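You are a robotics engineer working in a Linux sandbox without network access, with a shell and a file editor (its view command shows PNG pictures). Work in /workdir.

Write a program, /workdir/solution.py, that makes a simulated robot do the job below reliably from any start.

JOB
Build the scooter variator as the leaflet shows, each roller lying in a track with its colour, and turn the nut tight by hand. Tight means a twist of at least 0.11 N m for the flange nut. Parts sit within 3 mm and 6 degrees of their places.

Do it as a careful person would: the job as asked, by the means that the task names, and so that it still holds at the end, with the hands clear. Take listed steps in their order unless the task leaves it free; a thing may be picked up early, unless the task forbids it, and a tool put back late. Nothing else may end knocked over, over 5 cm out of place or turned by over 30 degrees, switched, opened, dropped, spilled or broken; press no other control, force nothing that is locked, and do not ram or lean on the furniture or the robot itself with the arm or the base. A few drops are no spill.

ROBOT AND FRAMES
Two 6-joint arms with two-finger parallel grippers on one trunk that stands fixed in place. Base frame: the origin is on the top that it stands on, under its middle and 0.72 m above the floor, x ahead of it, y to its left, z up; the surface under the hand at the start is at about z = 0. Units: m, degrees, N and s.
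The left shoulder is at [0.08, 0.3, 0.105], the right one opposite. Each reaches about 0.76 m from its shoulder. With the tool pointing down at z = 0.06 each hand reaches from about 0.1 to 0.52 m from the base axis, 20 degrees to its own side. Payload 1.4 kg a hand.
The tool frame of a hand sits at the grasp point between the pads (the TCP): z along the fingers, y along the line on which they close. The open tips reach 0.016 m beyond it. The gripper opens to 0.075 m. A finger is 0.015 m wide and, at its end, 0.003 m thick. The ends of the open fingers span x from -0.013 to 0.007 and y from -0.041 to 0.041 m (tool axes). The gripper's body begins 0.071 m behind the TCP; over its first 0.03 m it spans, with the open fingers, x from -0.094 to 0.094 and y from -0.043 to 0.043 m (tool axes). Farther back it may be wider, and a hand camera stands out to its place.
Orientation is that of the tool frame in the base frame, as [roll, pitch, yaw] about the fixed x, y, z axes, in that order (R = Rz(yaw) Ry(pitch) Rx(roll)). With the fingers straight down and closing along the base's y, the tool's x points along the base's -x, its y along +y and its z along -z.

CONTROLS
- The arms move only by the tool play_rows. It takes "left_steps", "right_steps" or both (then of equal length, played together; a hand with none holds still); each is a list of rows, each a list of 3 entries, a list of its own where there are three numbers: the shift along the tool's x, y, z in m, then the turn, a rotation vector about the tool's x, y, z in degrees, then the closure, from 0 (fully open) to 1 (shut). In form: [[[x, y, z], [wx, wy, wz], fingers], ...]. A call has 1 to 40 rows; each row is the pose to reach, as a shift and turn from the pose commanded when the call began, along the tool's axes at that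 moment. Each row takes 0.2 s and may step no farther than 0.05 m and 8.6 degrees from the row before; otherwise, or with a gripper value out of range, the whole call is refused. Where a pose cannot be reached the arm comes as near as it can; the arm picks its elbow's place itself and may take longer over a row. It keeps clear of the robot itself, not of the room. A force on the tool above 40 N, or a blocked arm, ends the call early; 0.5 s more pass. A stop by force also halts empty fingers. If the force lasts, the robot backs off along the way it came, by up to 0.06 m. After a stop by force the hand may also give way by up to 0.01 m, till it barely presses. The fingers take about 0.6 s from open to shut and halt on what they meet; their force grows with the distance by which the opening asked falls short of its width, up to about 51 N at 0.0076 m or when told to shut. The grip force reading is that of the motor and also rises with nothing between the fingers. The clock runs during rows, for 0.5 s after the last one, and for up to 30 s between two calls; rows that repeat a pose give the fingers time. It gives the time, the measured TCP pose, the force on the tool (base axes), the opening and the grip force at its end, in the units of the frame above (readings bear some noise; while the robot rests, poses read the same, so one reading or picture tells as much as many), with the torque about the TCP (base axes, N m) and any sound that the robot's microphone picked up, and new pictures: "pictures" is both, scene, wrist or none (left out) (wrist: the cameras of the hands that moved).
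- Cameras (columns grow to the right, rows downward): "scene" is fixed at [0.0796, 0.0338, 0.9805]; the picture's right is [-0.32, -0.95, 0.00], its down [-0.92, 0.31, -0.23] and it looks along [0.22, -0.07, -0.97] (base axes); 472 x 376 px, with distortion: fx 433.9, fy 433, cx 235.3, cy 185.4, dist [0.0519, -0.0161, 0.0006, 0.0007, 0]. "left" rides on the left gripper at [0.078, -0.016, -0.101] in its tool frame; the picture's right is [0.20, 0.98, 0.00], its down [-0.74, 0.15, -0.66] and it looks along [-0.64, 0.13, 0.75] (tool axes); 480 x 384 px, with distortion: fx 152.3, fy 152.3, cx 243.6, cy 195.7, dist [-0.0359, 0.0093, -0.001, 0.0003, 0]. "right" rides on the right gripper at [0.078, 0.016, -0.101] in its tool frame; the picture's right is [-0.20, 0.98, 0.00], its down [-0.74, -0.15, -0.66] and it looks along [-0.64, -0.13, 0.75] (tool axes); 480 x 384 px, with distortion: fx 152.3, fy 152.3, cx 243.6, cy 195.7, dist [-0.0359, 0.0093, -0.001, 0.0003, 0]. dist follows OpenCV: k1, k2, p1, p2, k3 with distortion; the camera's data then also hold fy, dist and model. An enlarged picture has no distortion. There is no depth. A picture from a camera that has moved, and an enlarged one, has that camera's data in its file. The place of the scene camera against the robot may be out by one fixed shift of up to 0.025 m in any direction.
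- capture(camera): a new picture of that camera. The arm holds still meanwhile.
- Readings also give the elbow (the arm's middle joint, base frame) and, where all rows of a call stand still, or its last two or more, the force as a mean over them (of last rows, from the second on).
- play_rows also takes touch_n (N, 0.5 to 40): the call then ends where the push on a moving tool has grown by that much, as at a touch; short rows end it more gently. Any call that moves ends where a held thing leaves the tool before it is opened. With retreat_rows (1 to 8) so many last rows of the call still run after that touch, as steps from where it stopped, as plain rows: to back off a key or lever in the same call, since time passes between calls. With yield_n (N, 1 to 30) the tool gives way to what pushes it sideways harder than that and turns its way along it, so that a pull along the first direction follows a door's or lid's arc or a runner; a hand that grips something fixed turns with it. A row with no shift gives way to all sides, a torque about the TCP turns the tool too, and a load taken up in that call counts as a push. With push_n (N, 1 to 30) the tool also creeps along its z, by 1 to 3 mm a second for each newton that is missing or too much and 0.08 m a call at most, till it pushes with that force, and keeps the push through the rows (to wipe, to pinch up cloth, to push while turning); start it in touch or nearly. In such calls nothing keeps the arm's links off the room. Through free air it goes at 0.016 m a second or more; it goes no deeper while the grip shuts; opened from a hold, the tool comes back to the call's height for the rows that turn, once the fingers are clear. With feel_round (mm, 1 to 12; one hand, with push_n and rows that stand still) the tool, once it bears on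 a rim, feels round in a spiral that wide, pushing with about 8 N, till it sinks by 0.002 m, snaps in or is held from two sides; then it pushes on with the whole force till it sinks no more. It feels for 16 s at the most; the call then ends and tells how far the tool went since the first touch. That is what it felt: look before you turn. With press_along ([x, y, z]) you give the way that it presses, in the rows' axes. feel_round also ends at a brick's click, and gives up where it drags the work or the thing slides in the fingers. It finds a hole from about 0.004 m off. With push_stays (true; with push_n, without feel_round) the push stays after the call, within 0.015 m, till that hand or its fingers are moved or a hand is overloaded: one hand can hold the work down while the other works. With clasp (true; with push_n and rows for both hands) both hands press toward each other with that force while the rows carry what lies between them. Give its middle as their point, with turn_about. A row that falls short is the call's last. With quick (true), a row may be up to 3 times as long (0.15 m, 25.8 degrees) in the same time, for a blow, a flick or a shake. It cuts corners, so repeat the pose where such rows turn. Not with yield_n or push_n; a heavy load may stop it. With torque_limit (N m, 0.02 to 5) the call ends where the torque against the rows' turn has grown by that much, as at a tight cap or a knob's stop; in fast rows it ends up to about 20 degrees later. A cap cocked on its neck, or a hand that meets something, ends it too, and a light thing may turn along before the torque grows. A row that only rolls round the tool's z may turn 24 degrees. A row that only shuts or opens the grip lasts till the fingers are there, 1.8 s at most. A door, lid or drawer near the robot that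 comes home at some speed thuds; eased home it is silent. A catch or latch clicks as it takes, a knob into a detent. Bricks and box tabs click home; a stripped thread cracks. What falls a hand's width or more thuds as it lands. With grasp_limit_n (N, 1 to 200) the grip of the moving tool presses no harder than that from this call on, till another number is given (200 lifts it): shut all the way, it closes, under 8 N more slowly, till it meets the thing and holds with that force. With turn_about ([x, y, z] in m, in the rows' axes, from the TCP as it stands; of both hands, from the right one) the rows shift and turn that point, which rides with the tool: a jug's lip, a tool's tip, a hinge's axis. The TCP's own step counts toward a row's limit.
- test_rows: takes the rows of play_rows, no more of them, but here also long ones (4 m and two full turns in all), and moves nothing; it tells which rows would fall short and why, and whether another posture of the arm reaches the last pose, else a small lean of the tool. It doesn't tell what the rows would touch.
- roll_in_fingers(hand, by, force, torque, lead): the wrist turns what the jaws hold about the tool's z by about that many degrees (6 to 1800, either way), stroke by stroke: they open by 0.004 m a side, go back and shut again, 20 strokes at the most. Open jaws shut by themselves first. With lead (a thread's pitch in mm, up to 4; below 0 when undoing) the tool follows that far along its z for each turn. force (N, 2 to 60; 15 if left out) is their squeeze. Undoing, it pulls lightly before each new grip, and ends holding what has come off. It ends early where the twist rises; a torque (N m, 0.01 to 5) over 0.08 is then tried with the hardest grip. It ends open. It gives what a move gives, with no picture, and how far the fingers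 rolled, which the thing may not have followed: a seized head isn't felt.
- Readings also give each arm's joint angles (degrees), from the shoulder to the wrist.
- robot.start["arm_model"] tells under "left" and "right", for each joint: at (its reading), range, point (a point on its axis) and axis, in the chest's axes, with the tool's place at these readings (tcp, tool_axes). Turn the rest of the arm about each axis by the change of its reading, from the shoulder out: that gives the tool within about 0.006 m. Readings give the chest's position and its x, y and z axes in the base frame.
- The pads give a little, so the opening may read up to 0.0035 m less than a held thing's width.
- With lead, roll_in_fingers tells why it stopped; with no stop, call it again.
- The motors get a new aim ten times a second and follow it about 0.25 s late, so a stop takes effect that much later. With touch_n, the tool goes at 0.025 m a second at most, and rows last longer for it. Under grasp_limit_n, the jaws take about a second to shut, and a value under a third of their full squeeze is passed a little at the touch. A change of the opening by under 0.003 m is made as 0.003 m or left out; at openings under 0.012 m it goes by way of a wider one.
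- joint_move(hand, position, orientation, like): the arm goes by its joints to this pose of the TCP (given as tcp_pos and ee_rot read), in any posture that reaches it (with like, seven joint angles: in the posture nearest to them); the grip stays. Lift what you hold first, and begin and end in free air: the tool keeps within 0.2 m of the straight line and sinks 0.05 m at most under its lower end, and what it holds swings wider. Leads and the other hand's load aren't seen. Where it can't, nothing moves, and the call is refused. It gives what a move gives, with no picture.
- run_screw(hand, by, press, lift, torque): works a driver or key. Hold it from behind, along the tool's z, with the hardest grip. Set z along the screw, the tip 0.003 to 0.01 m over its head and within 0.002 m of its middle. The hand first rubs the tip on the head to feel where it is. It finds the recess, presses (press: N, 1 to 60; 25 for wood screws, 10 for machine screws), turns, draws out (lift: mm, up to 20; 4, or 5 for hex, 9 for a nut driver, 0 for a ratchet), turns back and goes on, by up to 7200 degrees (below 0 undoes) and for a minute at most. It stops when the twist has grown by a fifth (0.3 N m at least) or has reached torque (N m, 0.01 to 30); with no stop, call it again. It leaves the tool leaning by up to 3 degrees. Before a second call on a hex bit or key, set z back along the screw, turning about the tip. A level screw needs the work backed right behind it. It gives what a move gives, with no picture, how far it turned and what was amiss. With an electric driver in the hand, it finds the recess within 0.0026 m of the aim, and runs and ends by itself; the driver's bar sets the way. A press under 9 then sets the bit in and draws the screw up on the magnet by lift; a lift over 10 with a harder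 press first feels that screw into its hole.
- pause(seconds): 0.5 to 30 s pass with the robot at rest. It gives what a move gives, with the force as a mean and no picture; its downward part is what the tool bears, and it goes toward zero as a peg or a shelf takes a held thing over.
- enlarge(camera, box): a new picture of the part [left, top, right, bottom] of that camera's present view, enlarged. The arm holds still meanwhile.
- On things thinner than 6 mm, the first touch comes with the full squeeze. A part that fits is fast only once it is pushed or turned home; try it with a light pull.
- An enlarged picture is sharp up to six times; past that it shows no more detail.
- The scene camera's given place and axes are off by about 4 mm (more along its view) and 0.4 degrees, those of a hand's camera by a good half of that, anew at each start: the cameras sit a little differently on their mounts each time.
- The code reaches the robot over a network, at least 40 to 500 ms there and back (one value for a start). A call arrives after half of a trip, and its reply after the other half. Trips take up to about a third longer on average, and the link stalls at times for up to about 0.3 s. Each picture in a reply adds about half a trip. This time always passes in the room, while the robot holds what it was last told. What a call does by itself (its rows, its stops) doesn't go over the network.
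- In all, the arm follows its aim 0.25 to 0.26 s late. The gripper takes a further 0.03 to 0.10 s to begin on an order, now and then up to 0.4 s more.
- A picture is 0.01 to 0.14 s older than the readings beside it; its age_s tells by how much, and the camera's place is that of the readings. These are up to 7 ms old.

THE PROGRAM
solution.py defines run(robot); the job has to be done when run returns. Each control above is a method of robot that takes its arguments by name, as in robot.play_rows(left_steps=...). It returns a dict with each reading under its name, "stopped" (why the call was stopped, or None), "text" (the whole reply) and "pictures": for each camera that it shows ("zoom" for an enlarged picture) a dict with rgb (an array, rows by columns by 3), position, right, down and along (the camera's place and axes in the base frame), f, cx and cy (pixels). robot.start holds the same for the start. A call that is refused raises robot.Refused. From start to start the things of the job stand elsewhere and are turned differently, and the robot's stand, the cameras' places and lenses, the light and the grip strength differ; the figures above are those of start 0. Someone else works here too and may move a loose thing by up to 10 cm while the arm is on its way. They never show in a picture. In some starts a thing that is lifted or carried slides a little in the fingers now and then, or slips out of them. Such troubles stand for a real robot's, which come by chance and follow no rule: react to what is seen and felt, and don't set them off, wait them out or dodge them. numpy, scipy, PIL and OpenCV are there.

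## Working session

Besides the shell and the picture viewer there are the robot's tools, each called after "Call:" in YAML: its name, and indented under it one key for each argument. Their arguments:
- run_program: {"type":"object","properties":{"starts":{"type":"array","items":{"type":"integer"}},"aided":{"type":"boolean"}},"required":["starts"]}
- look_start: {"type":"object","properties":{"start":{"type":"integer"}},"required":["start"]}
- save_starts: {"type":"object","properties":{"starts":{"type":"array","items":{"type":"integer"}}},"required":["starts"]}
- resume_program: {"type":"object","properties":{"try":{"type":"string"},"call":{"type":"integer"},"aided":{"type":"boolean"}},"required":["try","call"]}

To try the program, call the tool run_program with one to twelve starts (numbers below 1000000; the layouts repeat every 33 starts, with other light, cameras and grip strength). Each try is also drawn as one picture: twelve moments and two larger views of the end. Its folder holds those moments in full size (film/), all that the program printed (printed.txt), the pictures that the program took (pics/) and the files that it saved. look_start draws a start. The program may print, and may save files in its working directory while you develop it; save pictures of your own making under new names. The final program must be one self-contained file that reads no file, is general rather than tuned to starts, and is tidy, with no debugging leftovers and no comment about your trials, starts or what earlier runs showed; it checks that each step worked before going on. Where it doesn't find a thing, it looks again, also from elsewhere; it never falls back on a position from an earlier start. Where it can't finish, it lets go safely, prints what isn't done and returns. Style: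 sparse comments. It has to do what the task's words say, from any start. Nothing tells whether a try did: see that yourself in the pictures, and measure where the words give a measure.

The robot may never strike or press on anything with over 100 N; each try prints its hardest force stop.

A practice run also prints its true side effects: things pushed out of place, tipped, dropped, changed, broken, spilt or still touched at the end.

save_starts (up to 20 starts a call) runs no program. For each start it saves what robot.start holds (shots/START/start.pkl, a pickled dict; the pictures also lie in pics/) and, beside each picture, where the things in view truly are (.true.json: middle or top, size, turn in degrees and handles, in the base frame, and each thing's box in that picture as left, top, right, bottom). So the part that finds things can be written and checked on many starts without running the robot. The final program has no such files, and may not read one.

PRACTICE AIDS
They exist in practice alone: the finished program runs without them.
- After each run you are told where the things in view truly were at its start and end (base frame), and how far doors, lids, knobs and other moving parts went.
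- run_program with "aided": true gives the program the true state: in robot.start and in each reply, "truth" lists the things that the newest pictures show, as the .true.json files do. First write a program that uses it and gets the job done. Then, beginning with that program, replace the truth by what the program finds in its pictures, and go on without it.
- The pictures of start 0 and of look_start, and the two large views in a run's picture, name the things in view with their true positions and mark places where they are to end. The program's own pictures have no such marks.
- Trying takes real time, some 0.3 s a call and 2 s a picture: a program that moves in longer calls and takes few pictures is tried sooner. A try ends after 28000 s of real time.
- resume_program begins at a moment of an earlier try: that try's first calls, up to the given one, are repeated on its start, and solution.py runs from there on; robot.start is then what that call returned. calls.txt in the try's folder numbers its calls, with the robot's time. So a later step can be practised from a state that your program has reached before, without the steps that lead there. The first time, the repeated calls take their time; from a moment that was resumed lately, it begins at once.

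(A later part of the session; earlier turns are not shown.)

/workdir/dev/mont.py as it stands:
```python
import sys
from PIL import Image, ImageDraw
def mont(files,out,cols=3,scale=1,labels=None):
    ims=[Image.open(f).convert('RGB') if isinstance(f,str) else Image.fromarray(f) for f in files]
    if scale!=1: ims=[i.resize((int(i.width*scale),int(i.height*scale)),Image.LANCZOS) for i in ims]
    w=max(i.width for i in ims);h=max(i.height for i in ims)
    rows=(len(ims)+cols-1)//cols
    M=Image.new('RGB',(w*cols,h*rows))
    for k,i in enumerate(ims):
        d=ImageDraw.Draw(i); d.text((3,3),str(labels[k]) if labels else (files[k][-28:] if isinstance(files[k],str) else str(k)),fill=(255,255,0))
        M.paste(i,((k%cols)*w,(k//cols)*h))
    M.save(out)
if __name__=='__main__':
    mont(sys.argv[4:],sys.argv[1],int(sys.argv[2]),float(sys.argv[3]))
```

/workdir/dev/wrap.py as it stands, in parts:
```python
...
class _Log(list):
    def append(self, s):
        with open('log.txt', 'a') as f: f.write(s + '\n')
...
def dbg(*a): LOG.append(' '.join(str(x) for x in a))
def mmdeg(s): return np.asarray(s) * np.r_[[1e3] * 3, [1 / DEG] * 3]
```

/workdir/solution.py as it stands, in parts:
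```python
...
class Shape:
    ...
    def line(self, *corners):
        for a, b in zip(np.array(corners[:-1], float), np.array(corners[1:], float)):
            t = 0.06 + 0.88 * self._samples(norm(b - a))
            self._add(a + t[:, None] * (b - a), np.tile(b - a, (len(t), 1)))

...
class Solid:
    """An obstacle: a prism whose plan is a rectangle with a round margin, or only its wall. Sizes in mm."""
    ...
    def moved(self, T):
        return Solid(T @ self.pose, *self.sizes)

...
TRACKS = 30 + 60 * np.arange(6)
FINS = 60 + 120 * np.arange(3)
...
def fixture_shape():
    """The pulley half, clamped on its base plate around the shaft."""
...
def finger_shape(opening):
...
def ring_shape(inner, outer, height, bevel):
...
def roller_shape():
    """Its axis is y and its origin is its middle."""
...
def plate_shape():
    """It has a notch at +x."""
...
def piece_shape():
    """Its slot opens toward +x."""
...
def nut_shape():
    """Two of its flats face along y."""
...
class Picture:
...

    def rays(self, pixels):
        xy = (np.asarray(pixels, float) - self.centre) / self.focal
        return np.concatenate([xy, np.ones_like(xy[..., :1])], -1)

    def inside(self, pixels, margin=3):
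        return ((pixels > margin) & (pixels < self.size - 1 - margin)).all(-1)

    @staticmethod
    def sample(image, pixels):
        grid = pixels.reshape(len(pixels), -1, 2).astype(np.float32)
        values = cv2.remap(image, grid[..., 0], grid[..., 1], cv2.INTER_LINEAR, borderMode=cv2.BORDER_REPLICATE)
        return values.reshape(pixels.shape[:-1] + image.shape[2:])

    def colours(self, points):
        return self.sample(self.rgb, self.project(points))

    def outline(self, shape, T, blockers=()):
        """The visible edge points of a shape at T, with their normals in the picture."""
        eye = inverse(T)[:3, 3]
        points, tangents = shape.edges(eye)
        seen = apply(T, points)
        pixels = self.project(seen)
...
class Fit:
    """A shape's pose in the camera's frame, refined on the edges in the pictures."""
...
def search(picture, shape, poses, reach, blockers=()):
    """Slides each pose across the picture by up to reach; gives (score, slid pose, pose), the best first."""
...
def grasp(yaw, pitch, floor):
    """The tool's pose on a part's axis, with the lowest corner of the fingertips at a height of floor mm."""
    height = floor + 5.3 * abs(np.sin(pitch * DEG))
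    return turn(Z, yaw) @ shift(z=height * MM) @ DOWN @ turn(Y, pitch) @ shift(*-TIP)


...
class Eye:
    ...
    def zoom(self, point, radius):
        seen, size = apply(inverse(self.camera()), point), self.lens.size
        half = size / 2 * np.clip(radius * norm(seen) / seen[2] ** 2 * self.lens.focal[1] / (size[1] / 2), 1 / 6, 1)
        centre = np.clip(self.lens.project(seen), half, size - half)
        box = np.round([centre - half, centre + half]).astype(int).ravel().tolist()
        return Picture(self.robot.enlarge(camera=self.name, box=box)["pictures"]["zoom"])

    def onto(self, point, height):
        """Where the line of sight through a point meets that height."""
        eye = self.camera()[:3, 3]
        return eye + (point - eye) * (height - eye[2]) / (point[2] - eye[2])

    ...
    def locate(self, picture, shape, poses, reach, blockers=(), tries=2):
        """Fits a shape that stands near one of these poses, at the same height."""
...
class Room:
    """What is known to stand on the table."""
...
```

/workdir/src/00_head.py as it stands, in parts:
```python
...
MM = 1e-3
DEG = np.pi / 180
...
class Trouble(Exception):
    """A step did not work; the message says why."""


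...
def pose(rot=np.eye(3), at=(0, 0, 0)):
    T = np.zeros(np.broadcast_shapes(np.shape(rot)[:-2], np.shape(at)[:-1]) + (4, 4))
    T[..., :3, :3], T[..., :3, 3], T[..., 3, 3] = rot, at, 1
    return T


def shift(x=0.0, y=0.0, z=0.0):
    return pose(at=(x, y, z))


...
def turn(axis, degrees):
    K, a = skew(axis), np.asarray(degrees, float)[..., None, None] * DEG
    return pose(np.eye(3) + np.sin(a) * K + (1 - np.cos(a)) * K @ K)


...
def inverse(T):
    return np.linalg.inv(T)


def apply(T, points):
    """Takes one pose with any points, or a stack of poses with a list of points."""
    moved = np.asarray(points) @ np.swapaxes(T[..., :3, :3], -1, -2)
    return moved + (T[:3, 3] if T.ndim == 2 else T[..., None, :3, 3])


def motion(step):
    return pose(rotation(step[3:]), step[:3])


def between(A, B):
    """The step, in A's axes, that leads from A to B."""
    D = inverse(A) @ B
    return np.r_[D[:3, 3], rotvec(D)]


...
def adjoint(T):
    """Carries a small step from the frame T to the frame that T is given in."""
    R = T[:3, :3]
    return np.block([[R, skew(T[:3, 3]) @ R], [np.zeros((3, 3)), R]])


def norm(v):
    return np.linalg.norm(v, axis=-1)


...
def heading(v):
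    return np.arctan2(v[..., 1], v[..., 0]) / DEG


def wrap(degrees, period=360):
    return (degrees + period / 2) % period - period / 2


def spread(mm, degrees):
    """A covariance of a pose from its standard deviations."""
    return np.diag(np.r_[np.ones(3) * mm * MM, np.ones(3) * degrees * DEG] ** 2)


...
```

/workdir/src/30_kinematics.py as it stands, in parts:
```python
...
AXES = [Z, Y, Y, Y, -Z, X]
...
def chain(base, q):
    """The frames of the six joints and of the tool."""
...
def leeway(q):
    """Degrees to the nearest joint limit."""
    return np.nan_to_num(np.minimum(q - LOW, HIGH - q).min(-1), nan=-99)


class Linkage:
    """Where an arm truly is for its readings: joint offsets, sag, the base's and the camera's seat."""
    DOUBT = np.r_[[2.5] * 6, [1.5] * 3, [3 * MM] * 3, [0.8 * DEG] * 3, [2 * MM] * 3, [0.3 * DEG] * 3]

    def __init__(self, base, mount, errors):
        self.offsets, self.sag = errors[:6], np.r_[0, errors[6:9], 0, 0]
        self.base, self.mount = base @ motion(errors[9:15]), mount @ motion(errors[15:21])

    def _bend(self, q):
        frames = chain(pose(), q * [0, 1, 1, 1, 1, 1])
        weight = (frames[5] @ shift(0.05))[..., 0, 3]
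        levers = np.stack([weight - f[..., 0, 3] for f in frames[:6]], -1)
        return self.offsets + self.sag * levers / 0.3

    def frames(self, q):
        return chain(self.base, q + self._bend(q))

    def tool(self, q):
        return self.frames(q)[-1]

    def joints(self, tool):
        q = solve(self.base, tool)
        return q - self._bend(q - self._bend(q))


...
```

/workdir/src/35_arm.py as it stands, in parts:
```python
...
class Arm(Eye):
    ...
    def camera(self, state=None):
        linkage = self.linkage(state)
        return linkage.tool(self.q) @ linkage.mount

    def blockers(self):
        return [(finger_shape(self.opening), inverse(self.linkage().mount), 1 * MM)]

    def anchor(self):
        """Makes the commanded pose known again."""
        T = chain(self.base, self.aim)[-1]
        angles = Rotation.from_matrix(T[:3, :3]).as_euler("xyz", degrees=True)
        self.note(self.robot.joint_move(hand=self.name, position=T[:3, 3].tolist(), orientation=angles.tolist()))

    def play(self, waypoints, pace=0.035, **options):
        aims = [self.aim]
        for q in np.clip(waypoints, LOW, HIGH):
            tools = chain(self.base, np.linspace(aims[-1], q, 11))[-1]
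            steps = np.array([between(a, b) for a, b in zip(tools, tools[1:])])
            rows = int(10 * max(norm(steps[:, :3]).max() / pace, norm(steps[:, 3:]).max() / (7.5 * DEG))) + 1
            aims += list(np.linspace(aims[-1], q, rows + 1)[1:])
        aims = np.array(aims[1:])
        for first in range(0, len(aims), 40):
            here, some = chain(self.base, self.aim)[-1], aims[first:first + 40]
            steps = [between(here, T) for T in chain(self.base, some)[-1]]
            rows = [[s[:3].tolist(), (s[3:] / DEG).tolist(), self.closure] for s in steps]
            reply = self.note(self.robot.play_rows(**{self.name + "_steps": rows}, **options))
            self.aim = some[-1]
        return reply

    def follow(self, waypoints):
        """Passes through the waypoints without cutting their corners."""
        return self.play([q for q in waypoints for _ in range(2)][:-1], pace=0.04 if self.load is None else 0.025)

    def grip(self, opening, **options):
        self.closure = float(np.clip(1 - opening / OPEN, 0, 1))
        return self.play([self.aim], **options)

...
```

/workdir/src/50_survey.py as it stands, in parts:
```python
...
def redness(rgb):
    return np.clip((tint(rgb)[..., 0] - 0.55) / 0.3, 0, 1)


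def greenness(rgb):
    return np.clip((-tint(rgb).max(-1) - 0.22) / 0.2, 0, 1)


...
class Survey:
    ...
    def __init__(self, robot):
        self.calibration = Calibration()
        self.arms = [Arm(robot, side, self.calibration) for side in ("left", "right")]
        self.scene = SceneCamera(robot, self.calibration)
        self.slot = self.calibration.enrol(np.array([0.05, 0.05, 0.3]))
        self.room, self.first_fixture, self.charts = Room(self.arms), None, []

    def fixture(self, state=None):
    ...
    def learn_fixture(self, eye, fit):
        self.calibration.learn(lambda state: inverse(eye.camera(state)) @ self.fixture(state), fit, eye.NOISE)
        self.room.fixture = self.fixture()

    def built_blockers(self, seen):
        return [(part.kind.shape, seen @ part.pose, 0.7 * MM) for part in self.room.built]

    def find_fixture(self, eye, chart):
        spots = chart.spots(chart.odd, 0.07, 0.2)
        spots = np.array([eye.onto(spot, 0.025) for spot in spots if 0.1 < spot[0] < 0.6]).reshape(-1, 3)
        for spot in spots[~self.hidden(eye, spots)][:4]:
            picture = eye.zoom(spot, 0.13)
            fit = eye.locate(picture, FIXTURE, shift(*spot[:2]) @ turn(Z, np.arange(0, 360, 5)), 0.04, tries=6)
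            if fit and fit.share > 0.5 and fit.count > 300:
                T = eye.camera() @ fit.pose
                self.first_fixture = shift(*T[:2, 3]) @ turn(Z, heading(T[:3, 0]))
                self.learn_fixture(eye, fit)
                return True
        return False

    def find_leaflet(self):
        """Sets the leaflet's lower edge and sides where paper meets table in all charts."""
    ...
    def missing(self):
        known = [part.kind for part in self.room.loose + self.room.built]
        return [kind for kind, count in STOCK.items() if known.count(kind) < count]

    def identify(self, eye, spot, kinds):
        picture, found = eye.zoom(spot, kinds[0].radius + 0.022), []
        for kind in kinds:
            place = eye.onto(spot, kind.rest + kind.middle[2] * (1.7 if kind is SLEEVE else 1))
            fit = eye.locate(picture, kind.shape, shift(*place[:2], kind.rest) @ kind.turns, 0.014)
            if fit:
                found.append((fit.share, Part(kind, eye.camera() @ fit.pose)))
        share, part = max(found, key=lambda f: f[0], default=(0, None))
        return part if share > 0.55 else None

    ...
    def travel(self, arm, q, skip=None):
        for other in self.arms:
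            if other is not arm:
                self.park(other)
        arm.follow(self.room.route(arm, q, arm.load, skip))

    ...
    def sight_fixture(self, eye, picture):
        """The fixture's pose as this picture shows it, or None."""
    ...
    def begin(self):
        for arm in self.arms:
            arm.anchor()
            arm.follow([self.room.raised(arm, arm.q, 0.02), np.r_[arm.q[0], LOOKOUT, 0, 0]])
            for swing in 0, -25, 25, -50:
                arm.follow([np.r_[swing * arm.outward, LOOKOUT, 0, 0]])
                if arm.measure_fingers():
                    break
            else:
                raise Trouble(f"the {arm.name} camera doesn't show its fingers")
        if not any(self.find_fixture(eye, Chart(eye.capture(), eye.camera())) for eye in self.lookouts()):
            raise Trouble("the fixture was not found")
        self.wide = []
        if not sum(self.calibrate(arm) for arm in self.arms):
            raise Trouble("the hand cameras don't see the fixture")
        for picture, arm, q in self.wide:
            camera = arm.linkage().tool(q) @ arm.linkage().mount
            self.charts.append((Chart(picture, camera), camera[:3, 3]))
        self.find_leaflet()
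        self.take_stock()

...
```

```bash
cd /workdir && python - <<'EOF'
s=open('src/30_kinematics.py').read()
a=s.index('class Linkage:'); b=s.index('    def frames(self, q):')
s=s[:a]+'''class Linkage:
    """Where an arm truly is for its readings: joint offsets, sag, the base's and the camera's seat."""
    SAG = np.array([0, 1.5, -1, 10, 11, 0])
    DOUBT = np.r_[[2.5] * 6, 0, 1.5, 2, 5, 6, 8, [3 * MM] * 3, [0.8 * DEG] * 3, [2 * MM] * 3, [0.3 * DEG] * 3]

    def __init__(self, base, mount, errors):
        self.offsets, self.sag = errors[:6], self.SAG + errors[6:12]
        self.base, self.mount = base @ motion(errors[12:18]), mount @ motion(errors[18:])

    def _bend(self, q):
        frames = chain(pose(), q)
        weight = (frames[6] @ shift(-0.02, 0, -0.12))[..., :3, 3]
        levers = [(np.cross(Z, weight - f[..., :3, 3]) * (f[..., :3, :3] @ axis)).sum(-1) for f, axis in zip(frames, AXES)]
        return self.offsets + self.sag * np.stack(levers, -1)

'''+s[b:]
open('src/30_kinematics.py','w').write(s)

s=open('src/00_head.py').read()
s=s.replace('''    """A step did not work; the message says why."""
''','''    """The job can't go on; the message says why."""


class Setback(Trouble):
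    """A step did not work and may be tried again."""
''')
open('src/00_head.py','w').write(s)
EOF
cat > src/25_kinds.py <<'EOF'


# ---------------------------------------------------------------- the parts

TIP = np.array([1.2, 0, 16]) * MM
DOWN = turn(Y, 180)
PITCHES = np.arange(-40, 41, 10.0)


def grasps(floor, step):
    """Tool poses on a part's axis, with the lowest corner of the fingertips at a height of floor mm."""
    return np.array([turn(Z, yaw) @ shift(z=(floor + 5.3 * abs(np.sin(pitch * DEG))) * MM) @ DOWN @ turn(Y, pitch) @ shift(*-TIP)
                     for pitch in PITCHES for yaw in range(0, 360, step)])


def spins(step):
    return turn(Z, np.arange(0, 360, step))


def upright(z0, z1, radius=0.0, half=(0, 0)):
    return Solid(pose(), z0, z1, radius, half)


class Kind:
    """A sort of part. Its frame has z up as it lies on the table and in the variator. Sizes are given in mm.

    It looks the same after each of its symmetries. Coming down to its seat, it may first touch at mouth above it,
    and it is let go at drop above it."""

    def __init__(self, name, shape, solids, width, holds, symmetries, period, mouth, drop=0.0, rest=0.0):
        self.name, self.shape, self.solids, self.grasps, self.symmetries = name, shape, solids, holds, symmetries
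        self.width, self.mouth, self.drop, self.rest = width * MM, mouth * MM, drop * MM, rest * MM
        self.middle = (shape.points.max(0) + shape.points.min(0)) / 2 * Z
        self.radius = norm(shape.points - self.middle).max()
        self.turns = turn(Z, np.arange(0, period, 10) if period else [0])


def roller(colour):
    holds = (spins(180)[:, None] @ DOWN @ turn(Y, PITCHES) @ shift(*2 * MM * Z - TIP)).reshape(-1, 4, 4)
    symmetries = (spins(180)[:, None] @ turn(Y, np.arange(-80, 81, 10))).reshape(-1, 4, 4)
    return Kind(colour + " roller", roller_shape(), [Solid(turn(X, 90), -7, 7, 9)], 14, holds, symmetries, 180, 9.5, 4, 19.2)


SLEEVE = Kind("sleeve", ring_shape(7.18, 10.55, 39.2, 0.9), [upright(0, 39, 10.5)], 21, grasps(28, 15), spins(15), 0, 72, 4)
RED, GREEN = roller("red"), roller("green")
PLATE = Kind("ramp plate", plate_shape(), [upright(0, 3.4, 51), upright(0, 11, 14)], 28, grasps(5, 15), spins(120), 120, 33)
PIECE = Kind("slide piece", piece_shape(), [upright(0, 17, half=(7, 9))], 18, grasps(9.5, 180), spins(360), 360, 12.5)
SPACER = Kind("spacer", ring_shape(7.18, 12.98, 8, 0.35), [upright(0, 8, 13)], 26, grasps(2, 15), spins(15), 0, 22)
NUT = Kind("nut", nut_shape(), [upright(0, 2.4, 12), upright(0, 12, 9)], 17, grasps(4.2, 60), spins(60), 60, 14, 12)
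STOCK = {SLEEVE: 1, RED: 3, GREEN: 3, PLATE: 1, PIECE: 3, SPACER: 1, NUT: 1}
FIXTURE = fixture_shape()

TRACK_SEATS = turn(Z, TRACKS) @ shift(25 * MM, 0, 52 * MM)
SEATS = {SLEEVE: [shift(z=23 * MM)], PLATE: [turn(Z, FINS[0]) @ shift(z=62 * MM)], SPACER: [shift(z=73 * MM)],
         PIECE: turn(Z, FINS) @ shift(42.8 * MM, 0, 57.7 * MM), NUT: [shift(z=81 * MM)]}


class Part:
    def __init__(self, kind, T):
        self.kind, self.pose = kind, T

    def middle(self):
        return apply(self.pose, self.kind.middle)

    def solids(self):
        return [solid.moved(self.pose) for solid in self.kind.solids]
EOF
python - <<'EOF'
s=open('/workdir/src/35_arm.py').read()
s=s.replace('''    def blockers(self):
        return [(finger_shape(self.opening), inverse(self.linkage().mount), 1 * MM)]
''','''    def blockers(self):
        """The fingers and what they hold."""
        tool = inverse(self.linkage().mount)
        held = [(self.load.kind.shape, tool @ self.load.pose, 1 * MM)] if self.load else []
        return [(finger_shape(self.opening), tool, 1 * MM)] + held
''')
s=s.replace('''            self.aim = some[-1]
        return reply
''','''            self.aim = some[-1]
            if reply["stopped"]:
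                self.aim = self.q
                self.anchor()
            if self.load and self.opening < self.load.kind.width - 5 * MM:
                raise Setback(f"the {self.load.kind.name} slipped")
            if reply["stopped"]:
                raise Setback(f"the {self.name} arm was stopped: {reply['stopped']}")
        return reply
''')
s=s.replace('''    def grip(self, opening, **options):''','''    def glide(self, tool):
        """Goes to a pose near by in a straight line."""
        linkage = self.linkage()
        here = linkage.tool(self.aim)
        step = between(here, tool)
        n = 1 + int(max(norm(step[:3]) / 0.012, norm(step[3:]) / (6 * DEG)))
        q = linkage.joints(np.array([here @ motion(step * k / n) for k in range(1, n + 1)]))
        if leeway(q).min() < -3:
            raise Setback(f"the {self.name} arm can't get there")
        self.play(q)

    def nudge(self, step):
        self.glide(shift(*step) @ self.linkage().tool(self.aim))

    def miss(self, tool, point):
        """How far a point of the tool's frame, and the aim for it, are from where that pose has it."""
        return [apply(tool, point) - apply(self.linkage().tool(q), point) for q in (self.q, self.aim)]

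    def settle(self, tool, point, tolerance):
        """Works against the joints' friction until the point is in place."""
        for _ in range(16):
            miss, _ = self.miss(tool, point)
            if norm(miss[:2]) < tolerance and abs(miss[2]) < 1.5 * MM:
                break
            self.nudge(miss * [0.7, 0.7, 0.5])

    def lower(self, tool, point, step=2.5 * MM, lag=8 * MM):
        """Comes down to a pose, holding its course, or till something bears the tool. Gives how far short it ends."""
        for _ in range(120):
            miss, aimed = self.miss(tool, point)
            if miss[2] > -0.4 * MM or aimed[2] - miss[2] > lag:
                break
            side = np.clip(0.7 * miss - aimed, -6 * MM, 6 * MM) + aimed
            self.nudge([*side[:2], np.clip(0.7 * miss[2], -step, -0.8 * MM)])
        return -miss[2]

    def grip(self, opening, **options):''')
open('/workdir/src/35_arm.py','w').write(s)

s=open('/workdir/src/50_survey.py').read()
s=s.replace('''        self.room, self.first_fixture, self.charts = Room(self.arms), None, []
''','''        self.room, self.first_fixture, self.charts, self.wide = Room(self.arms), None, [], []
        self.dots = np.zeros(len(TRACKS))
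''')
s=s.replace("        self.wide = []\n","")
s=s.replace('''                self.learn_fixture(eye, fit)
                return eye.camera() @ fit.pose''','''                self.learn_fixture(eye, fit)
                if not self.room.built:
                    rgb = picture.colours(apply(fit.pose @ turn(Z, TRACKS), [[44 * MM, 0, 51 * MM]])[:, 0])
                    self.dots += redness(rgb) - greenness(rgb)
                return eye.camera() @ fit.pose''')
s=s.replace("return part if share > 0.55 else None","return part if share > 0.6 else None")
s=s.replace('''                found.append((fit.share, Part(kind, eye.camera() @ fit.pose)))''','''                found.append((fit.share, Part(kind, self.resting(eye, kind, eye.camera() @ fit.pose))))''')
s=s.replace('''    def identify(self, eye, spot, kinds):''','''    @staticmethod
    def resting(eye, kind, T):
        """The pose upright at the height where the part rests, on the same line of sight."""
        middle = eye.onto(apply(T, kind.middle), kind.rest + kind.middle[2])
        return shift(*middle - kind.middle) @ turn(Z, heading(T[:3, 1]) - 90)

    def identify(self, eye, spot, kinds):''')
open('/workdir/src/50_survey.py','w').write(s)
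EOF
cat > src/60_job.py <<'EOF'



# ---------------------------------------------------------------- the job

HOVER = 0.035
PLAY = 0.011


def lean(tools):
    """Degrees by which each tool pose is off the vertical."""
    return np.arccos(np.clip(-tools[..., 2, 2], -1, 1)) / DEG


class Builder(Survey):
    def free_seats(self, kind):
        order = np.argsort(-self.dots)
        seats = TRACK_SEATS[order[:3]] if kind is RED else TRACK_SEATS[order[3:]] if kind is GREEN else SEATS[kind]
        taken = [part.pose[:3, 3] for part in self.room.built if part.kind is kind]
        return np.array([seat for seat in seats if all(norm(seat[:3, 3] - place) > 0.012 for place in taken)])

    def pick_costs(self, arm, part, holds):
        tools = part.pose @ holds
        return self.room.costs(arm, tools, part.kind.width + PLAY, HOVER, part) + lean(tools) / 25

    def seat_costs(self, arm, kind, holds):
        """The seats in all their symmetries, and the cost of each with each grasp."""
        seats = (self.free_seats(kind)[:, None] @ kind.symmetries).reshape(-1, 4, 4)
        tools = shift(z=kind.drop) @ self.fixture() @ seats[:, None] @ holds
        costs = self.room.costs(arm, tools, kind.width + 0.005, kind.mouth - kind.drop + 0.012) + lean(tools) / 25
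        return seats, np.where((lean(tools) > 3) & (kind is NUT), np.inf, costs)

    def plan(self, parts):
        """The cheapest way from the table to a seat: cost, arm, part and grasp."""
        options = []
        for arm in self.arms:
            kind = parts[0].kind
            onward = self.seat_costs(arm, kind, kind.grasps)[1].min(0)
            for part in parts:
                costs = onward + self.pick_costs(arm, part, kind.grasps)
                options.append((costs.min(), arm, part, kind.grasps[costs.argmin()]))
        return min(options, key=lambda option: option[0])

    def sight_part(self, arm, part):
        """Looks at a loose part from close by and corrects its pose."""
        kind = part.kind
        picture = arm.zoom(part.middle(), kind.radius + 0.02)
        fit = arm.locate(picture, kind.shape, part.pose @ turn(Z, [-8, 0, 8] if len(kind.turns) > 1 else [0]), 0.014)
        if fit is None or fit.share < 0.55:
            self.room.loose.remove(part)
            raise Setback(f"the {kind.name} is not where it was")
        part.pose = self.resting(arm, kind, arm.camera() @ fit.pose)

    def pick(self, arm, part, hold):
        kind = part.kind
        arm.grip(kind.width + PLAY)
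        self.travel(arm, arm.linkage().joints(shift(z=HOVER) @ part.pose @ hold))
        for height in HOVER, 0.012:
            arm.glide(shift(z=height + apply(part.pose, kind.shape.points)[:, 2].max() - apply(part.pose @ hold, TIP)[2] - 0.008) @ part.pose @ hold) if height < HOVER else None
            self.sight_part(arm, part)
        tool = part.pose @ hold
        above = shift(z=(arm.tool() @ inverse(tool))[2, 3]) @ tool
        above = shift(z=apply(arm.tool(), TIP)[2] - apply(tool, TIP)[2]) @ tool
        arm.glide(above)
        arm.settle(above, TIP, 1 * MM)
        short = arm.lower(tool, TIP, 4 * MM)
        dbg('pick', kind.name, arm.name, 'short', short * 1e3, mmdeg(between(tool, arm.tool())))
        if short > 2 * MM:
            raise Setback(f"the fingers don't get down to the {kind.name}")
        arm.grip(kind.width - 0.009)
        arm.play([arm.aim] * 2)
        off = between(tool, arm.tool())
        dbg('gripped', arm.opening, mmdeg(off))
        if abs(arm.opening - kind.width + 0.001) > 0.003:
            raise Setback(f"the fingers missed the {kind.name}")
        self.room.loose.remove(part)
        self.grasped = inverse(hold @ motion(off * [1, 0, 1, 0, 1, 0]))
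        arm.load = Part(kind, self.grasped)
        arm.glide(shift(z=HOVER) @ tool)
        self.sight_load(arm)

    def sight_load(self, arm):
        """Measures how the part sits in the fingers."""
        load, tool = arm.load, inverse(arm.linkage().mount)
        kind = load.kind
        picture = arm.zoom(apply(arm.tool() @ load.pose, kind.middle), kind.radius + 0.008)
        blockers = arm.blockers()[:1] + [(FIXTURE, inverse(arm.camera()) @ self.fixture(), 1 * MM)]
        pinch = shift(*TIP - 0.004 * Z)
        carry = adjoint(inverse(self.grasped) @ pinch)
        spin = spread(0, [0, 0, 4 * (kind in (SLEEVE, PLATE, SPACER))])
        tight = carry @ spread([1, 0.25, 0.7], [0.5, 2, 0.5]) @ carry.T + spin
        slack = carry @ spread([6, 0.25, 6], [0.5, 15, 0.5]) @ carry.T + spin
        fit = Fit([picture], kind.shape, tool @ load.pose, tool @ self.grasped, tight, blockers, 8)
        starts = tool @ pinch @ turn(Y, np.arange(-24, 25, 6)) @ inverse(pinch) @ load.pose
        for _, T, _ in search(picture, kind.shape, starts, 0.008, blockers)[:2]:
            slid = Fit([picture], kind.shape, T, tool @ load.pose, slack, blockers, 8)
            if slid.share > fit.share + 0.06:
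                fit, self.grasped = slid, inverse(tool) @ slid.pose
                dbg('SLID')
        if fit.share < 0.45:
            raise Setback(f"the {kind.name} can't be made out in the fingers")
        load.pose = inverse(tool) @ fit.pose
        dbg('load', kind.name, round(fit.share, 2), mmdeg(between(self.grasped, load.pose)))

    def aim_at(self, arm, seat):
        """The tool's pose that puts the held part into the seat, by what the camera shows now."""
        self.sight_load(arm)
        fixture = self.sight_fixture(arm, arm.zoom(apply(self.fixture(), 0.055 * Z), 0.08))
        if fixture is None:
            raise Setback("the fixture can't be made out")
        kind, held = arm.load.kind, arm.load.pose
        tool = fixture @ seat @ inverse(held)
        free = {RED: Y, GREEN: Y, SLEEVE: Z, SPACER: Z, NUT: Z}.get(kind)
        if free is not None:
            spun = between(fixture @ seat, arm.tool() @ held)[3:] @ free
            tool = fixture @ seat @ turn(free, spun / DEG) @ inverse(held)
        return tool

    def insert(self, arm):
        kind = arm.load.kind
        seats, costs = self.seat_costs(arm, kind, inverse(arm.load.pose)[None])
        if not np.isfinite(costs.min()):
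            raise Setback(f"the {kind.name} can't reach its seat as it is held")
        seat = seats[costs.argmin()]
        self.travel(arm, arm.linkage().joints(shift(z=kind.mouth + 0.012) @ self.fixture() @ seat @ inverse(arm.load.pose)))
        for attempt in range(5):
            tool = self.aim_at(arm, seat)
            foot, above = arm.load.pose[:3, 3], shift(z=kind.mouth + 0.003) @ tool
            miss = arm.miss(above, foot)[0]
            dbg('aim', kind.name, miss * 1e3, between(above, arm.tool())[3:] / DEG, arm.q)
            if attempt and norm(miss[:2]) < 0.6 * MM and norm(between(above, arm.tool())[3:]) < 1.2 * DEG:
                break
            arm.glide(above)
            arm.settle(above, foot, 0.4 * MM)
        short = arm.lower(shift(z=kind.drop - (0 if kind in (SLEEVE, RED, GREEN) else 0.003)) @ tool, foot)
        dbg('lowered', kind.name, short * 1e3, [m * 1e3 for m in arm.miss(tool, foot)])
        return seat, tool

    def release(self, arm):
        kind = arm.load.kind
        arm.glide(arm.tool())
        arm.load = None
        arm.grip(kind.width + 0.005)
        arm.nudge(0.028 * Z)

    def sight_seated(self, arm, kind, seat):
        """The part's pose in the fixture's frame, or None where it doesn't show at its seat or over it."""
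        fixture = self.sight_fixture(arm, arm.zoom(apply(self.fixture(), 0.055 * Z), 0.08))
        seen = inverse(arm.camera()) @ (self.fixture() if fixture is None else fixture)
        blockers = arm.blockers() + [(FIXTURE, seen, 0.3 * MM)] + self.built_blockers(seen)
        picture = arm.zoom(apply(self.fixture() @ seat, 2 * kind.middle), kind.radius + 0.012)
        starts = seen @ pose(at=np.arange(-3, 16, 1.5)[:, None] * MM * Z) @ seat
        doubt = spread([3, 0.7, 3], 3) if kind.rest else spread([0.5, 0.5, 3], [1.5, 1.5, 3])
        fits = [Fit([picture], kind.shape, T, T, doubt, blockers) for _, _, T in search(picture, kind.shape, starts, 0.001, blockers)[:3]]
        fit = max(fits, key=lambda f: f.share, default=None)
        dbg('seated', kind.name, fit.share, mmdeg(between(seat, inverse(seen) @ fit.pose)), (inverse(seen) @ fit.pose)[:3, 3] * 1e3)
        return inverse(seen) @ fit.pose if fit and fit.share > 0.5 else None

    def install(self, kind):
        cost, arm, part, hold = self.plan([part for part in self.room.loose if part.kind is kind])
        dbg('plan', kind.name, cost, arm.name, lean(part.pose @ hold))
        self.pick(arm, part, hold)
        seat, tool = self.insert(arm)
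        if kind is NUT:
            return self.tighten(arm, tool)
        self.release(arm)
        self.sight_seated(arm, kind, seat)
        self.room.built.append(Part(kind, seat))

    def tighten(self, arm, tool):
        pass


def run(robot):
    builder = Builder(robot)
    builder.begin()
    dbg('dots', builder.dots, [k.name for k in builder.missing()])
    for kind, count in STOCK.items():
        for _ in range(count):
            builder.install(kind)
            checkpoint(builder)
EOF
cat >> dev/wrap.py <<'EOF'
NCALL = [0]
def checkpoint(builder):
    dbg('CHECK calls', NCALL[0], 'built', len(builder.room.built), 'cpu', round(time.process_time()))
class _Robot:
    def __init__(self, robot): self._r = robot; self.start = robot.start; self.Refused = robot.Refused
    def __getattr__(self, name):
        f = getattr(self._r, name)
        def call(**k):
            r = f(**k); NCALL[0] += 1
            if r.get('stopped') or 'sound' in str(list(r)) or name == 'roll_in_fingers': dbg('CALL', NCALL[0], name, r.get('stopped'), '|', r['text'][:200 + 900 * (name == 'roll_in_fingers')].replace('\n', ' '), [(a, b) for a, b in r.items() if 'sound' in a])
            return r
        return call
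_run = run
def run(robot):
    try: _run(_Robot(robot))
    except Exception:
        import traceback; dbg(traceback.format_exc()); raise
EOF
cat > mk.sh <<'EOF'
#!/bin/bash
cd /workdir; cat src/*.py dev/wrap.py "$@" > solution.py; python -c "import ast;ast.parse(open('/workdir/solution.py').read())"
EOF
chmod +x mk.sh; ./mk.sh; python - <<'EOF'
import json,glob
for s in 0,:
    for t in json.load(open(sorted(glob.glob(f'/workdir/shots/{s}/pics/*scene.true.json'))[0]))['things']: print(t['name'],t['centre'],t['yaw'],t['size'])
EOF
```

```text
long steel sleeve [0.471, -0.087, 0.019] -13.0 [0.021, 0.021, 0.039]
red roller [0.264, 0.239, 0.019] -172.0 [0.018, 0.018, 0.014]
red roller [0.271, 0.184, 0.019] -172.0 [0.018, 0.018, 0.014]
red roller [0.279, 0.13, 0.019] -172.0 [0.018, 0.018, 0.014]
green roller [0.375, 0.282, 0.019] -161.0 [0.018, 0.018, 0.014]
green roller [0.392, 0.23, 0.019] -161.0 [0.018, 0.018, 0.014]
green roller [0.41, 0.178, 0.019] -161.0 [0.018, 0.018, 0.014]
notched ramp plate [0.375, -0.215, 0.006] -62.0 [0.099, 0.101, 0.011]
white slide piece [0.147, -0.196, 0.009] 174.0 [0.014, 0.018, 0.017]
white slide piece [0.282, -0.248, 0.009] -9.0 [0.014, 0.018, 0.017]
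white slide piece [0.364, -0.331, 0.009] 41.0 [0.014, 0.018, 0.017]
short black spacer [0.108, -0.102, 0.004] -96.0 [0.026, 0.026, 0.008]
flange nut [0.168, -0.154, 0.006] -143.0 [0.024, 0.024, 0.012]
grooved roller strip [0.392, 0.23, 0.006] -71.0 [0.17, 0.044, 0.012]
grooved roller strip [0.271, 0.184, 0.006] -82.0 [0.17, 0.044, 0.012]
belt spray can [0.675, 0.5, 0.095] -65.0 [0.064, 0.064, 0.19]
```

```bash
cd /workdir && python - <<'EOF'
import json,glob,collections
D=collections.defaultdict(dict)
for s in range(33):
    for f in glob.glob(f'/workdir/shots/{s}/pics/*.true.json'):
        for t in json.load(open(f))['things']:
            if not any(k in t['name'] for k in ('sleeve','roller','plate','piece','spacer','nut')): D[t['name']][s]=(t['centre'],t['size'])
for n,d in D.items():
    print(n,list(d.values())[0][1],{s:v[0][:2] for s,v in d.items()})
EOF
cat > dev/offline.py <<'EOF'
exec(open('/workdir/dev/lib.py').read())
import time
def dbg(*a): pass
NAMES={'long steel sleeve':SLEEVE,'red roller':RED,'green roller':GREEN,'notched ramp plate':PLATE,'white slide piece':PIECE,'short black spacer':SPACER,'flange nut':NUT}
class R: pass
def truth(s):
    out={}
    for f in glob.glob(f'/workdir/shots/{s}/pics/*.true.json'):
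        for t in json.load(open(f))['things']: out[(t['name'],tuple(t['centre']))]=t
    return list(out.values())
if __name__=='__main__':
    for s in range(33): print(s,len([t for t in truth(s) if t['name'] in NAMES]),end='; ')
EOF
python dev/offline.py; grep -c . runs/012_start0/log.txt; grep RES runs/012_start0/log.txt; python -c "
import pickle;s=pickle.load(open('/workdir/shots/0/start.pkl','rb'));print(s.keys())"; ls shots/0 shots/0/pics; python -c "
import json;d=json.load(open('/workdir/shots/0/pics/000_scene.true.json'));print(d.keys());print({k:v for k,v in d.items() if k!='things'})"
```

```text
belt spray can [0.064, 0.064, 0.19] {0: [0.675, 0.5], 10: [0.675, 0.3], 11: [0.675, 0.4], 15: [0.625, 0.5], 17: [0.675, 0.5], 18: [0.675, 0.5], 19: [0.675, 0.6], 20: [0.675, 0.5], 21: [0.675, 0.55], 22: [0.575, 0.5], 23: [0.675, 0.4], 25: [0.675, 0.5], 27: [0.675, 0.6], 28: [0.675, 0.4], 29: [0.625, 0.65]}
leaflet [0.42, 0.193, 0.265] {1: [0.619, 0.005], 2: [0.601, -0.361], 3: [0.605, -0.027], 4: [0.614, 0.068], 5: [0.624, 0.1], 6: [0.576, 0.025], 7: [0.576, 0.019], 8: [0.602, 0.062], 9: [0.607, 0.029], 10: [0.618, -0.179], 11: [0.618, -0.115], 12: [0.596, 0.057], 13: [0.573, 0.066], 15: [0.554, -0.097], 16: [0.587, -0.004], 19: [0.581, 0.174], 20: [0.624, 0.0], 21: [0.625, 0.091], 23: [0.609, -0.135], 24: [0.576, 0.131], 26: [0.592, 0.029], 27: [0.624, 0.1], 28: [0.622, -0.077], 29: [0.554, 0.07], 30: [0.58, 0.098], 31: [0.576, -0.111], 32: [0.607, 0.109]}
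0 13; 1 13; 2 13; 3 13; 4 13; 5 13; 6 13; 7 13; 8 13; 9 13; 10 12; 11 13; 12 13; 13 13; 14 13; 15 13; 16 13; 17 13; 18 13; 19 12; 20 12; 21 12; 22 13; 23 13; 24 13; 25 13; 26 13; 27 12; 28 12; 29 12; 30 13; 31 13; 32 13; 90
RES fixture [307.62   1.83] 0.412116642431406 leaflet (array([533.,   0.]), np.float64(0.0)) missing [] time 74.83938908576965 17.628188414
RES red roller [274.43 240.88  18.63] 8
RES red roller [290.26 131.78  19.1 ] 9
RES red roller [282.21 186.17  18.85] 8
RES green roller [403.04 233.24  18.49] 22
RES green roller [384.84 284.92  18.96] 19
RES green roller [420.99 180.83  19.67] 19
RES ramp plate [ 390.56 -214.48   -6.51] 88
RES nut [ 181.73 -154.27   -4.87] 8
RES slide piece [ 296.59 -248.09   -3.84] -9
RES slide piece [ 160.56 -195.69   -2.44] 175
RES slide piece [ 378.23 -329.61   -0.11] 41
RES sleeve [484.08 -84.46  -1.6 ] 0
RES spacer [ 121.08 -101.26    2.59] 0
RES left [ 0.25  0.09  0.13 -1.73 -0.98  0.58  0.24 -0.14  1.45] [ 1.97 -0.84  0.1   0.26 -0.57  0.04] [-0.32 -0.01  1.46 -0.24 -0.22  0.06]
RES right [-0.31 -0.05  0.87 -4.16 -1.69 -0.39  0.75 -0.36  2.15] [-1.82  0.79  1.63  0.33 -1.14 -0.18] [-2.22 -0.94  0.94 -0.21 -0.34 -0.14]
dict_keys(['stopped', 'text', 'clock', 'left_tcp_pos', 'left_ee_rot', 'left_wrist_force', 'left_torque', 'left_gripper_width', 'left_finger_force', 'left_joint angles', 'left_elbow', 'right_tcp_pos', 'right_ee_rot', 'right_wrist_force', 'right_torque', 'right_gripper_width', 'right_finger_force', 'right_joint angles', 'right_elbow', 'chest position', 'chest axes', 'pictures', 'arm_model'])
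shots/0:
pics
start.pkl

shots/0/pics:
000_left.json
000_left.png
000_left.true.json
000_right.json
000_right.png
000_right.true.json
000_scene.json
000_scene.png
000_scene.true.json
dict_keys(['time_s', 'things'])
{'time_s': 0.0}
```

Call:
run_program:
  starts: [0]

```text
start 0: the program crashed; ended at 461 s after 473 calls; force stops 0; side effects: none; picture: runs/014_start0/film.png
truly, at the start (base frame, m): long steel sleeve middle [0.471, -0.087, 0.019], turned -13.0 degrees; red roller middle [0.264, 0.239, 0.019], turned -172.0 degrees; red roller middle [0.271, 0.184, 0.019], turned -172.0 degrees; red roller middle [0.279, 0.13, 0.019], turned -172.0 degrees; green roller middle [0.375, 0.282, 0.019], turned -161.0 degrees; green roller middle [0.392, 0.23, 0.019], turned -161.0 degrees; green roller middle [0.41, 0.178, 0.019], turned -161.0 degrees; notched ramp plate middle [0.375, -0.215, 0.006], turned -62.0 degrees; white slide piece middle [0.147, -0.196, 0.009], turned 174.0 degrees; white slide piece middle [0.282, -0.248, 0.009], turned -9.0 degrees; white slide piece middle [0.364, -0.331, 0.009], turned 41.0 degrees; short black spacer middle [0.108, -0.102, 0.004], turned -96.0 degrees; flange nut middle [0.168, -0.154, 0.006], turned -143.0 degrees; grooved roller strip middle [0.392, 0.23, 0.006], turned -71.0 degrees; grooved roller strip middle [0.271, 0.184, 0.006], turned -82.0 degrees; belt spray can middle [0.675, 0.5, 0.095], turned -65.0 degrees
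truly, at the end (base frame, m): long steel sleeve middle [0.295, 0.0, 0.043], turned 2.0 degrees; red roller middle [0.317, 0.012, 0.053], turned 30.0 degrees; red roller middle [0.295, -0.024, 0.053], turned -88.0 degrees; red roller middle [0.273, 0.012, 0.053], turned 149.0 degrees; green roller middle [0.273, -0.013, 0.053], turned 31.0 degrees; green roller middle [0.295, 0.024, 0.053], turned 90.0 degrees; green roller middle [0.316, -0.013, 0.053], turned -30.0 degrees; notched ramp plate middle [0.295, 0.0, 0.068], turned -90.0 degrees; white slide piece middle [0.147, -0.196, 0.009], turned 174.0 degrees; white slide piece middle [0.282, -0.248, 0.009], turned -9.0 degrees; white slide piece middle [0.364, -0.331, 0.009], turned 41.0 degrees; short black spacer middle [0.108, -0.102, 0.004], turned -96.0 degrees; flange nut middle [0.168, -0.154, 0.006], turned -143.0 degrees; grooved roller strip middle [0.271, 0.184, 0.006], turned -82.0 degrees; grooved roller strip middle [0.392, 0.23, 0.006], turned -71.0 degrees; leaflet middle [0.624, 0.0, 0.133], turned -90.0 degrees
Traceback (most recent call last):
  File "solution.py", line 1477, in run
    try: _run(_Robot(robot))
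         ~~~~^^^^^^^^^^^^^^^
  File "solution.py", line 1431, in run
    builder.install(kind)
    ~~~~~~~~~~~~~~~^^^^^^
  File "solution.py", line 1413, in install
    self.pick(arm, part, hold)
    ~~~~~~~~~^^^^^^^^^^^^^^^^^
  File "solution.py", line 1308, in pick
    self.travel(arm, arm.linkage().joints(shift(z=HOVER) @ part.pose @ hold))
    ~~~~~~~~~~~^^^^^^^^^^^^^^^^^^^^^^^^^^^^^^^^^^^^^^^^^^^^^^^^^^^^^^^^^^^^^^
  File "solution.py", line 1161, in travel
    arm.follow(self.room.route(arm, q, arm.load, skip))
               ~~~~~~~~~~~~~~~^^^^^^^^^^^^^^^^^^^^^^^^
  File "solution.py", line 951, in route
    q = np.vstack([np.linspace(a, b, 2 + int((np.abs(b - a) * [1, 1, 1, 0.6, 0.6, 0.3]).max()))
                                         ~~~^^^^^^^^^^^^^^^^^^^^^^^^^^^^^^^^^^^^^^^^^^^^^^^^^^
ValueError: cannot convert float NaN to integer
```

```bash
cd /workdir && grep -v '^fit' runs/014_start0/log.txt | cut -c1-200 | head -100
```

```text
dots [ 11.    -7.     8.08 -10.     9.85  -9.75] []
plan sleeve 2.6242194475020213 right 19.999999999999993
pick sleeve right short -0.14318782432742871 [-0.45 -0.15  0.34 -0.08 -0.27 -0.25]
gripped 0.02 [ 0.39  0.14  1.7  -0.08 -0.36 -0.25]
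load sleeve 0.81 [ 2.03  1.23 -2.37 -0.1  -0.34  0.02]
load sleeve 0.8 [ 2.12  1.32 -2.46 -0.02 -0.26  0.01]
aim sleeve [ 1.04  1.74 -6.41] [ 0.01  0.41 -0.  ] [ 50.6   16.33 -10.07  67.99   2.37   5.2 ]
load sleeve 0.77 [ 2.22  1.36 -2.47  0.04 -0.27  0.01]
aim sleeve [ 0.65 -0.6  -0.77] [-0.11  0.12  0.04] [50.57 16.4  -8.77 66.41  2.28  5.16]
load sleeve 0.78 [ 2.21  1.35 -2.39 -0.02 -0.32  0.01]
aim sleeve [-0.12  0.32 -0.29] [ 0.05  0.38 -0.02] [50.45 16.69 -9.04 66.69  2.33  5.06]
lowered sleeve -0.5684981980329518 [array([-0.96, -0.68, -3.43]), array([ 4.82,  6.  , -0.72])]
seated sleeve 0.8421052631578947 [ 0.36  0.18 -1.49 -0.6   1.2   0.  ] [ 0.31  0.27 21.51]
CHECK calls 134 built 1 cpu 22
plan red roller 2.9168743181941457 right 19.999999999999993
pick red roller right short -2.628560127806429 [ 0.91 -0.4   2.47  0.25 -0.09  0.29]
gripped 0.013 [ 0.8  -0.72  2.62  0.23 -0.11 -0.09]
load red roller 0.82 [ 1.27  0.11 -1.21 -0.32  0.21 -0.54]
load red roller 0.75 [ 1.81 -0.06 -1.58 -0.98  0.28 -0.52]
aim red roller [ 0.99  0.85 -8.63] [ 0.67  0.01 -0.28] [ 48.23  27.2  -10.39  76.57   0.96  77.37]
load red roller 0.81 [ 1.1   0.04 -1.03  1.15  0.18 -1.06]
aim red roller [ 0.64 -0.41 -0.98] [-1.56 -0.03  1.  ] [48.2  27.29 -8.64 74.36  0.78 77.32]
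load red roller 0.81 [ 1.5  -0.05 -1.3   0.96  0.23 -1.16]
aim red roller [ 0.03  0.08 -0.14] [0.12 0.   0.18] [ 48.22  28.97 -10.91  76.44   0.98  76.46]
lowered red roller 1.1792101841608047 [array([ 0.26,  0.26, -5.18]), array([-1.08, -1.72,  3.13])]
seated red roller 0.8424242424242424 [-0.13 -0.24  1.14  0.15 -0.   -3.14] [-21.54  12.15  53.12]
CHECK calls 179 built 2 cpu 28
plan red roller 3.5934734636605428 right 19.999999999999993
pick red roller right short -0.8724062580938996 [-0.12 -0.09  0.87  0.26 -0.16 -0.01]
gripped 0.013 [ 0.09 -0.14  1.24  0.32 -0.16  0.08]
load red roller 0.65 [-0.32  0.03 -2.6   0.01  0.04 -0.16]
SLID
load red roller 0.64 [ 0. -0.  0. -0.  0.  0.]
aim red roller [ -1.4   -1.66 -10.06] [ 0.58 -0.   -0.99] [ 52.25  30.48 -16.38  79.6    1.29 -38.46]
load red roller 0.77 [ 0.71 -0.63  3.57  0.05  0.42 -0.05]
aim red roller [ 0.19  2.37 -3.11] [ 0.05 -0.    0.01] [ 52.12  30.83 -14.57  78.09   1.09 -37.77]
load red roller 0.68 [ 0.73 -0.39  3.09  0.1   0.28 -1.9 ]
aim red roller [-0.75  0.13 -0.35] [-0.49  0.    1.88] [ 52.34  31.33 -14.78  77.74   1.16 -37.56]
load red roller 0.63 [ 0.66 -0.32  2.2  -0.24  0.1  -1.48]
aim red roller [ 0.1  -0.93  2.32] [-0.41 -0.01 -0.4 ] [ 52.72  31.16 -14.16  77.37   1.6  -38.86]
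SLID
load red roller 0.79 [-0.  0.  0. -0.  0.  0.]
aim red roller [ 0.09 -0.34  0.76] [-0.24  0.    0.46] [ 52.7   30.95 -14.28  77.66   1.79 -38.48]
lowered red roller -0.28481824908176134 [array([ 0.11,  0.41, -3.72]), array([ 0.18, -0.31, -3.26])]
seated red roller 0.7696629213483146 [ 0.53 -0.41  1.8   2.36 -0.    0.16] [ -0.41 -26.12  53.51]
CHECK calls 230 built 3 cpu 34
plan red roller inf left 40.000000000000014
pick red roller left short 0.14461115055918253 [-0.37  0.01  0.13  0.06  0.   -0.02]
gripped 0.013 [-0.69  0.18  0.24  0.1  -0.1  -0.09]
load red roller 0.81 [-0.75  0.17  0.09  0.43  0.12  0.48]
SLID
load red roller 0.79 [ 0.  0.  0. -0. -0. -0.]
aim red roller [ -0.87  -1.2  -12.35] [-0.14 -0.   -0.58] [-53.48  24.75  -7.71  74.8    1.32  95.86]
load red roller 0.76 [ 0.12 -0.02 -0.04 -0.08 -0.05 -0.11]
aim red roller [-0.72 -0.89  0.53] [-0.08 -0.   -0.31] [-53.73  24.99  -5.17  72.03   1.31  96.01]
SLID
load red roller 0.88 [ 0. -0.  0.  0. -0.  0.]
aim red roller [ 0.39 -0.23  0.24] [-0.01  0.    0.39] [-53.89  25.08  -5.33  72.19   1.31  95.86]
lowered red roller 6.125934580227588 [array([  0.32,   0.92, -10.13]), array([ 0.42,  0.42, -0.39])]
seated red roller 0.7159090909090909 [-1.15  0.33  1.17  0.35  0.    0.26] [21.92 12.28 53.64]
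CHECK calls 272 built 4 cpu 40
plan green roller 1.7607252256339394 left 0.0
pick green roller left short -0.17390641112853197 [-0.27 -0.3   0.17  0.05 -0.14  0.08]
gripped 0.013 [ 0.45  0.06  1.57  0.04 -0.14  0.18]
load green roller 0.87 [ 0.65  0.03 -1.1   0.66  0.05  0.37]
load green roller 0.77 [ 1.02  0.12 -1.66  0.42  0.07  0.53]
aim green roller [ 0.41 -0.72 -9.34] [ 0.29 -0.    0.06] [-47.79  25.13  -8.19  73.9    1.56 -78.07]
load green roller 0.69 [ 0.62 -0.01 -0.9   1.13  0.04  0.03]
aim green roller [ 0.51 -0.61 -1.2 ] [-0.45  0.01  0.56] [-47.88  25.44  -6.56  71.96   1.56 -78.16]
load green roller 0.75 [ 0.45  0.   -0.61  0.52  0.02  0.48]
aim green roller [-0.01  0.34 -0.57] [ 0.65 -0.01 -0.3 ] [-47.91  25.16  -5.98  71.23   1.55 -78.5 ]
lowered green roller -0.1996192078547107 [array([ 0.11,  0.5 , -3.8 ]), array([ 0.21, -1.07, -2.42])]
seated green roller 0.7529411764705882 [-0.82 -0.1   1.1  -0.42 -0.    0.89] [-22.31 -13.    53.1 ]
CHECK calls 311 built 5 cpu 46
plan green roller 2.3816623437287934 left 0.0
pick green roller left short 0.1911367368873304 [ 0.52  0.37 -0.2  -0.11 -0.24  0.35]
gripped 0.013 [ 0.3   0.09  0.09  0.   -0.34  0.05]
load green roller 0.79 [ 0.49 -0.02 -1.38  0.54 -0.02  0.36]
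load green roller 0.69 [ 1.18  0.06 -2.57 -0.65 -0.07 -0.2 ]
aim green roller [  0.02   1.72 -10.81] [ 0.94 -0.    0.56] [-51.97  28.81 -14.49  77.16   2.26  37.56]
load green roller 0.77 [ 1.2   0.12 -2.7  -0.9  -0.07  0.16]
aim green roller [-0.06 -0.43  1.19] [ 0.79  0.   -0.33] [-52.04  28.61 -11.51  74.39   1.64  36.98]
lowered green roller -0.7372674196804152 [array([ 0.65, -0.65, -3.26]), array([ 0.04, -0.47, -4.8 ])]
seated green roller 0.6363636363636364 [-0.28  0.3   3.46  1.18  0.    0.13] [ 0.3  25.28 55.46]
CHECK calls 344 built 6 cpu 50
plan green roller 2.7121453360389935 left 0.0
pick green roller left short -0.27934723279579576 [ 0.46  0.41  0.27  0.09 -0.27  0.04]
gripped 0.013 [-0.08  0.12  1.06  0.19 -0.37  0.04]
load green roller 0.75 [ 1.14  0.03 -2.09  0.74 -0.12 -0.02]
load green roller 0.86 [ 1.54  0.07 -2.87  0.75 -0.16  0.03]
aim green roller [ 0.87 -0.69 -7.36] [-0.08 -0.   -0.11] [-48.5   30.27 -16.6   68.31  -0.68 -19.12]
load green roller 0.83 [ 0.78  0.2  -1.65  2.09 -0.09  1.27]
aim green roller [ 1.12 -0.11 -0.38] [-1.38 -0.02 -1.31] [-48.45  30.62 -15.22  66.68  -0.66 -19.17]
load green roller 0.7 [ 0.09  0.02 -0.75  2.06 -0.02  0.84]
aim green roller [ 0.47 -0.1  -1.22] [-0.31  0.03  0.57] [-48.04  30.59 -15.17  66.27   0.42 -17.38]
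lowered green roller 0.3343191495958908 [array([ 0.01,  0.  , -4.33]), array([-0.3 , -0.11,  0.21])]
seated green roller 0.8613861386138614 [-0.18 -0.23  1.03  1.31 -0.    0.27] [ 21.23 -12.52  52.99]
CHECK calls 390 built 7 cpu 54
plan ramp plate 3.994839401910436 left 40.000000000000014
pick ramp plate left short -1.1380809177431936 [ 0.48  0.1   1.09  0.11 -0.02 -0.05]
```

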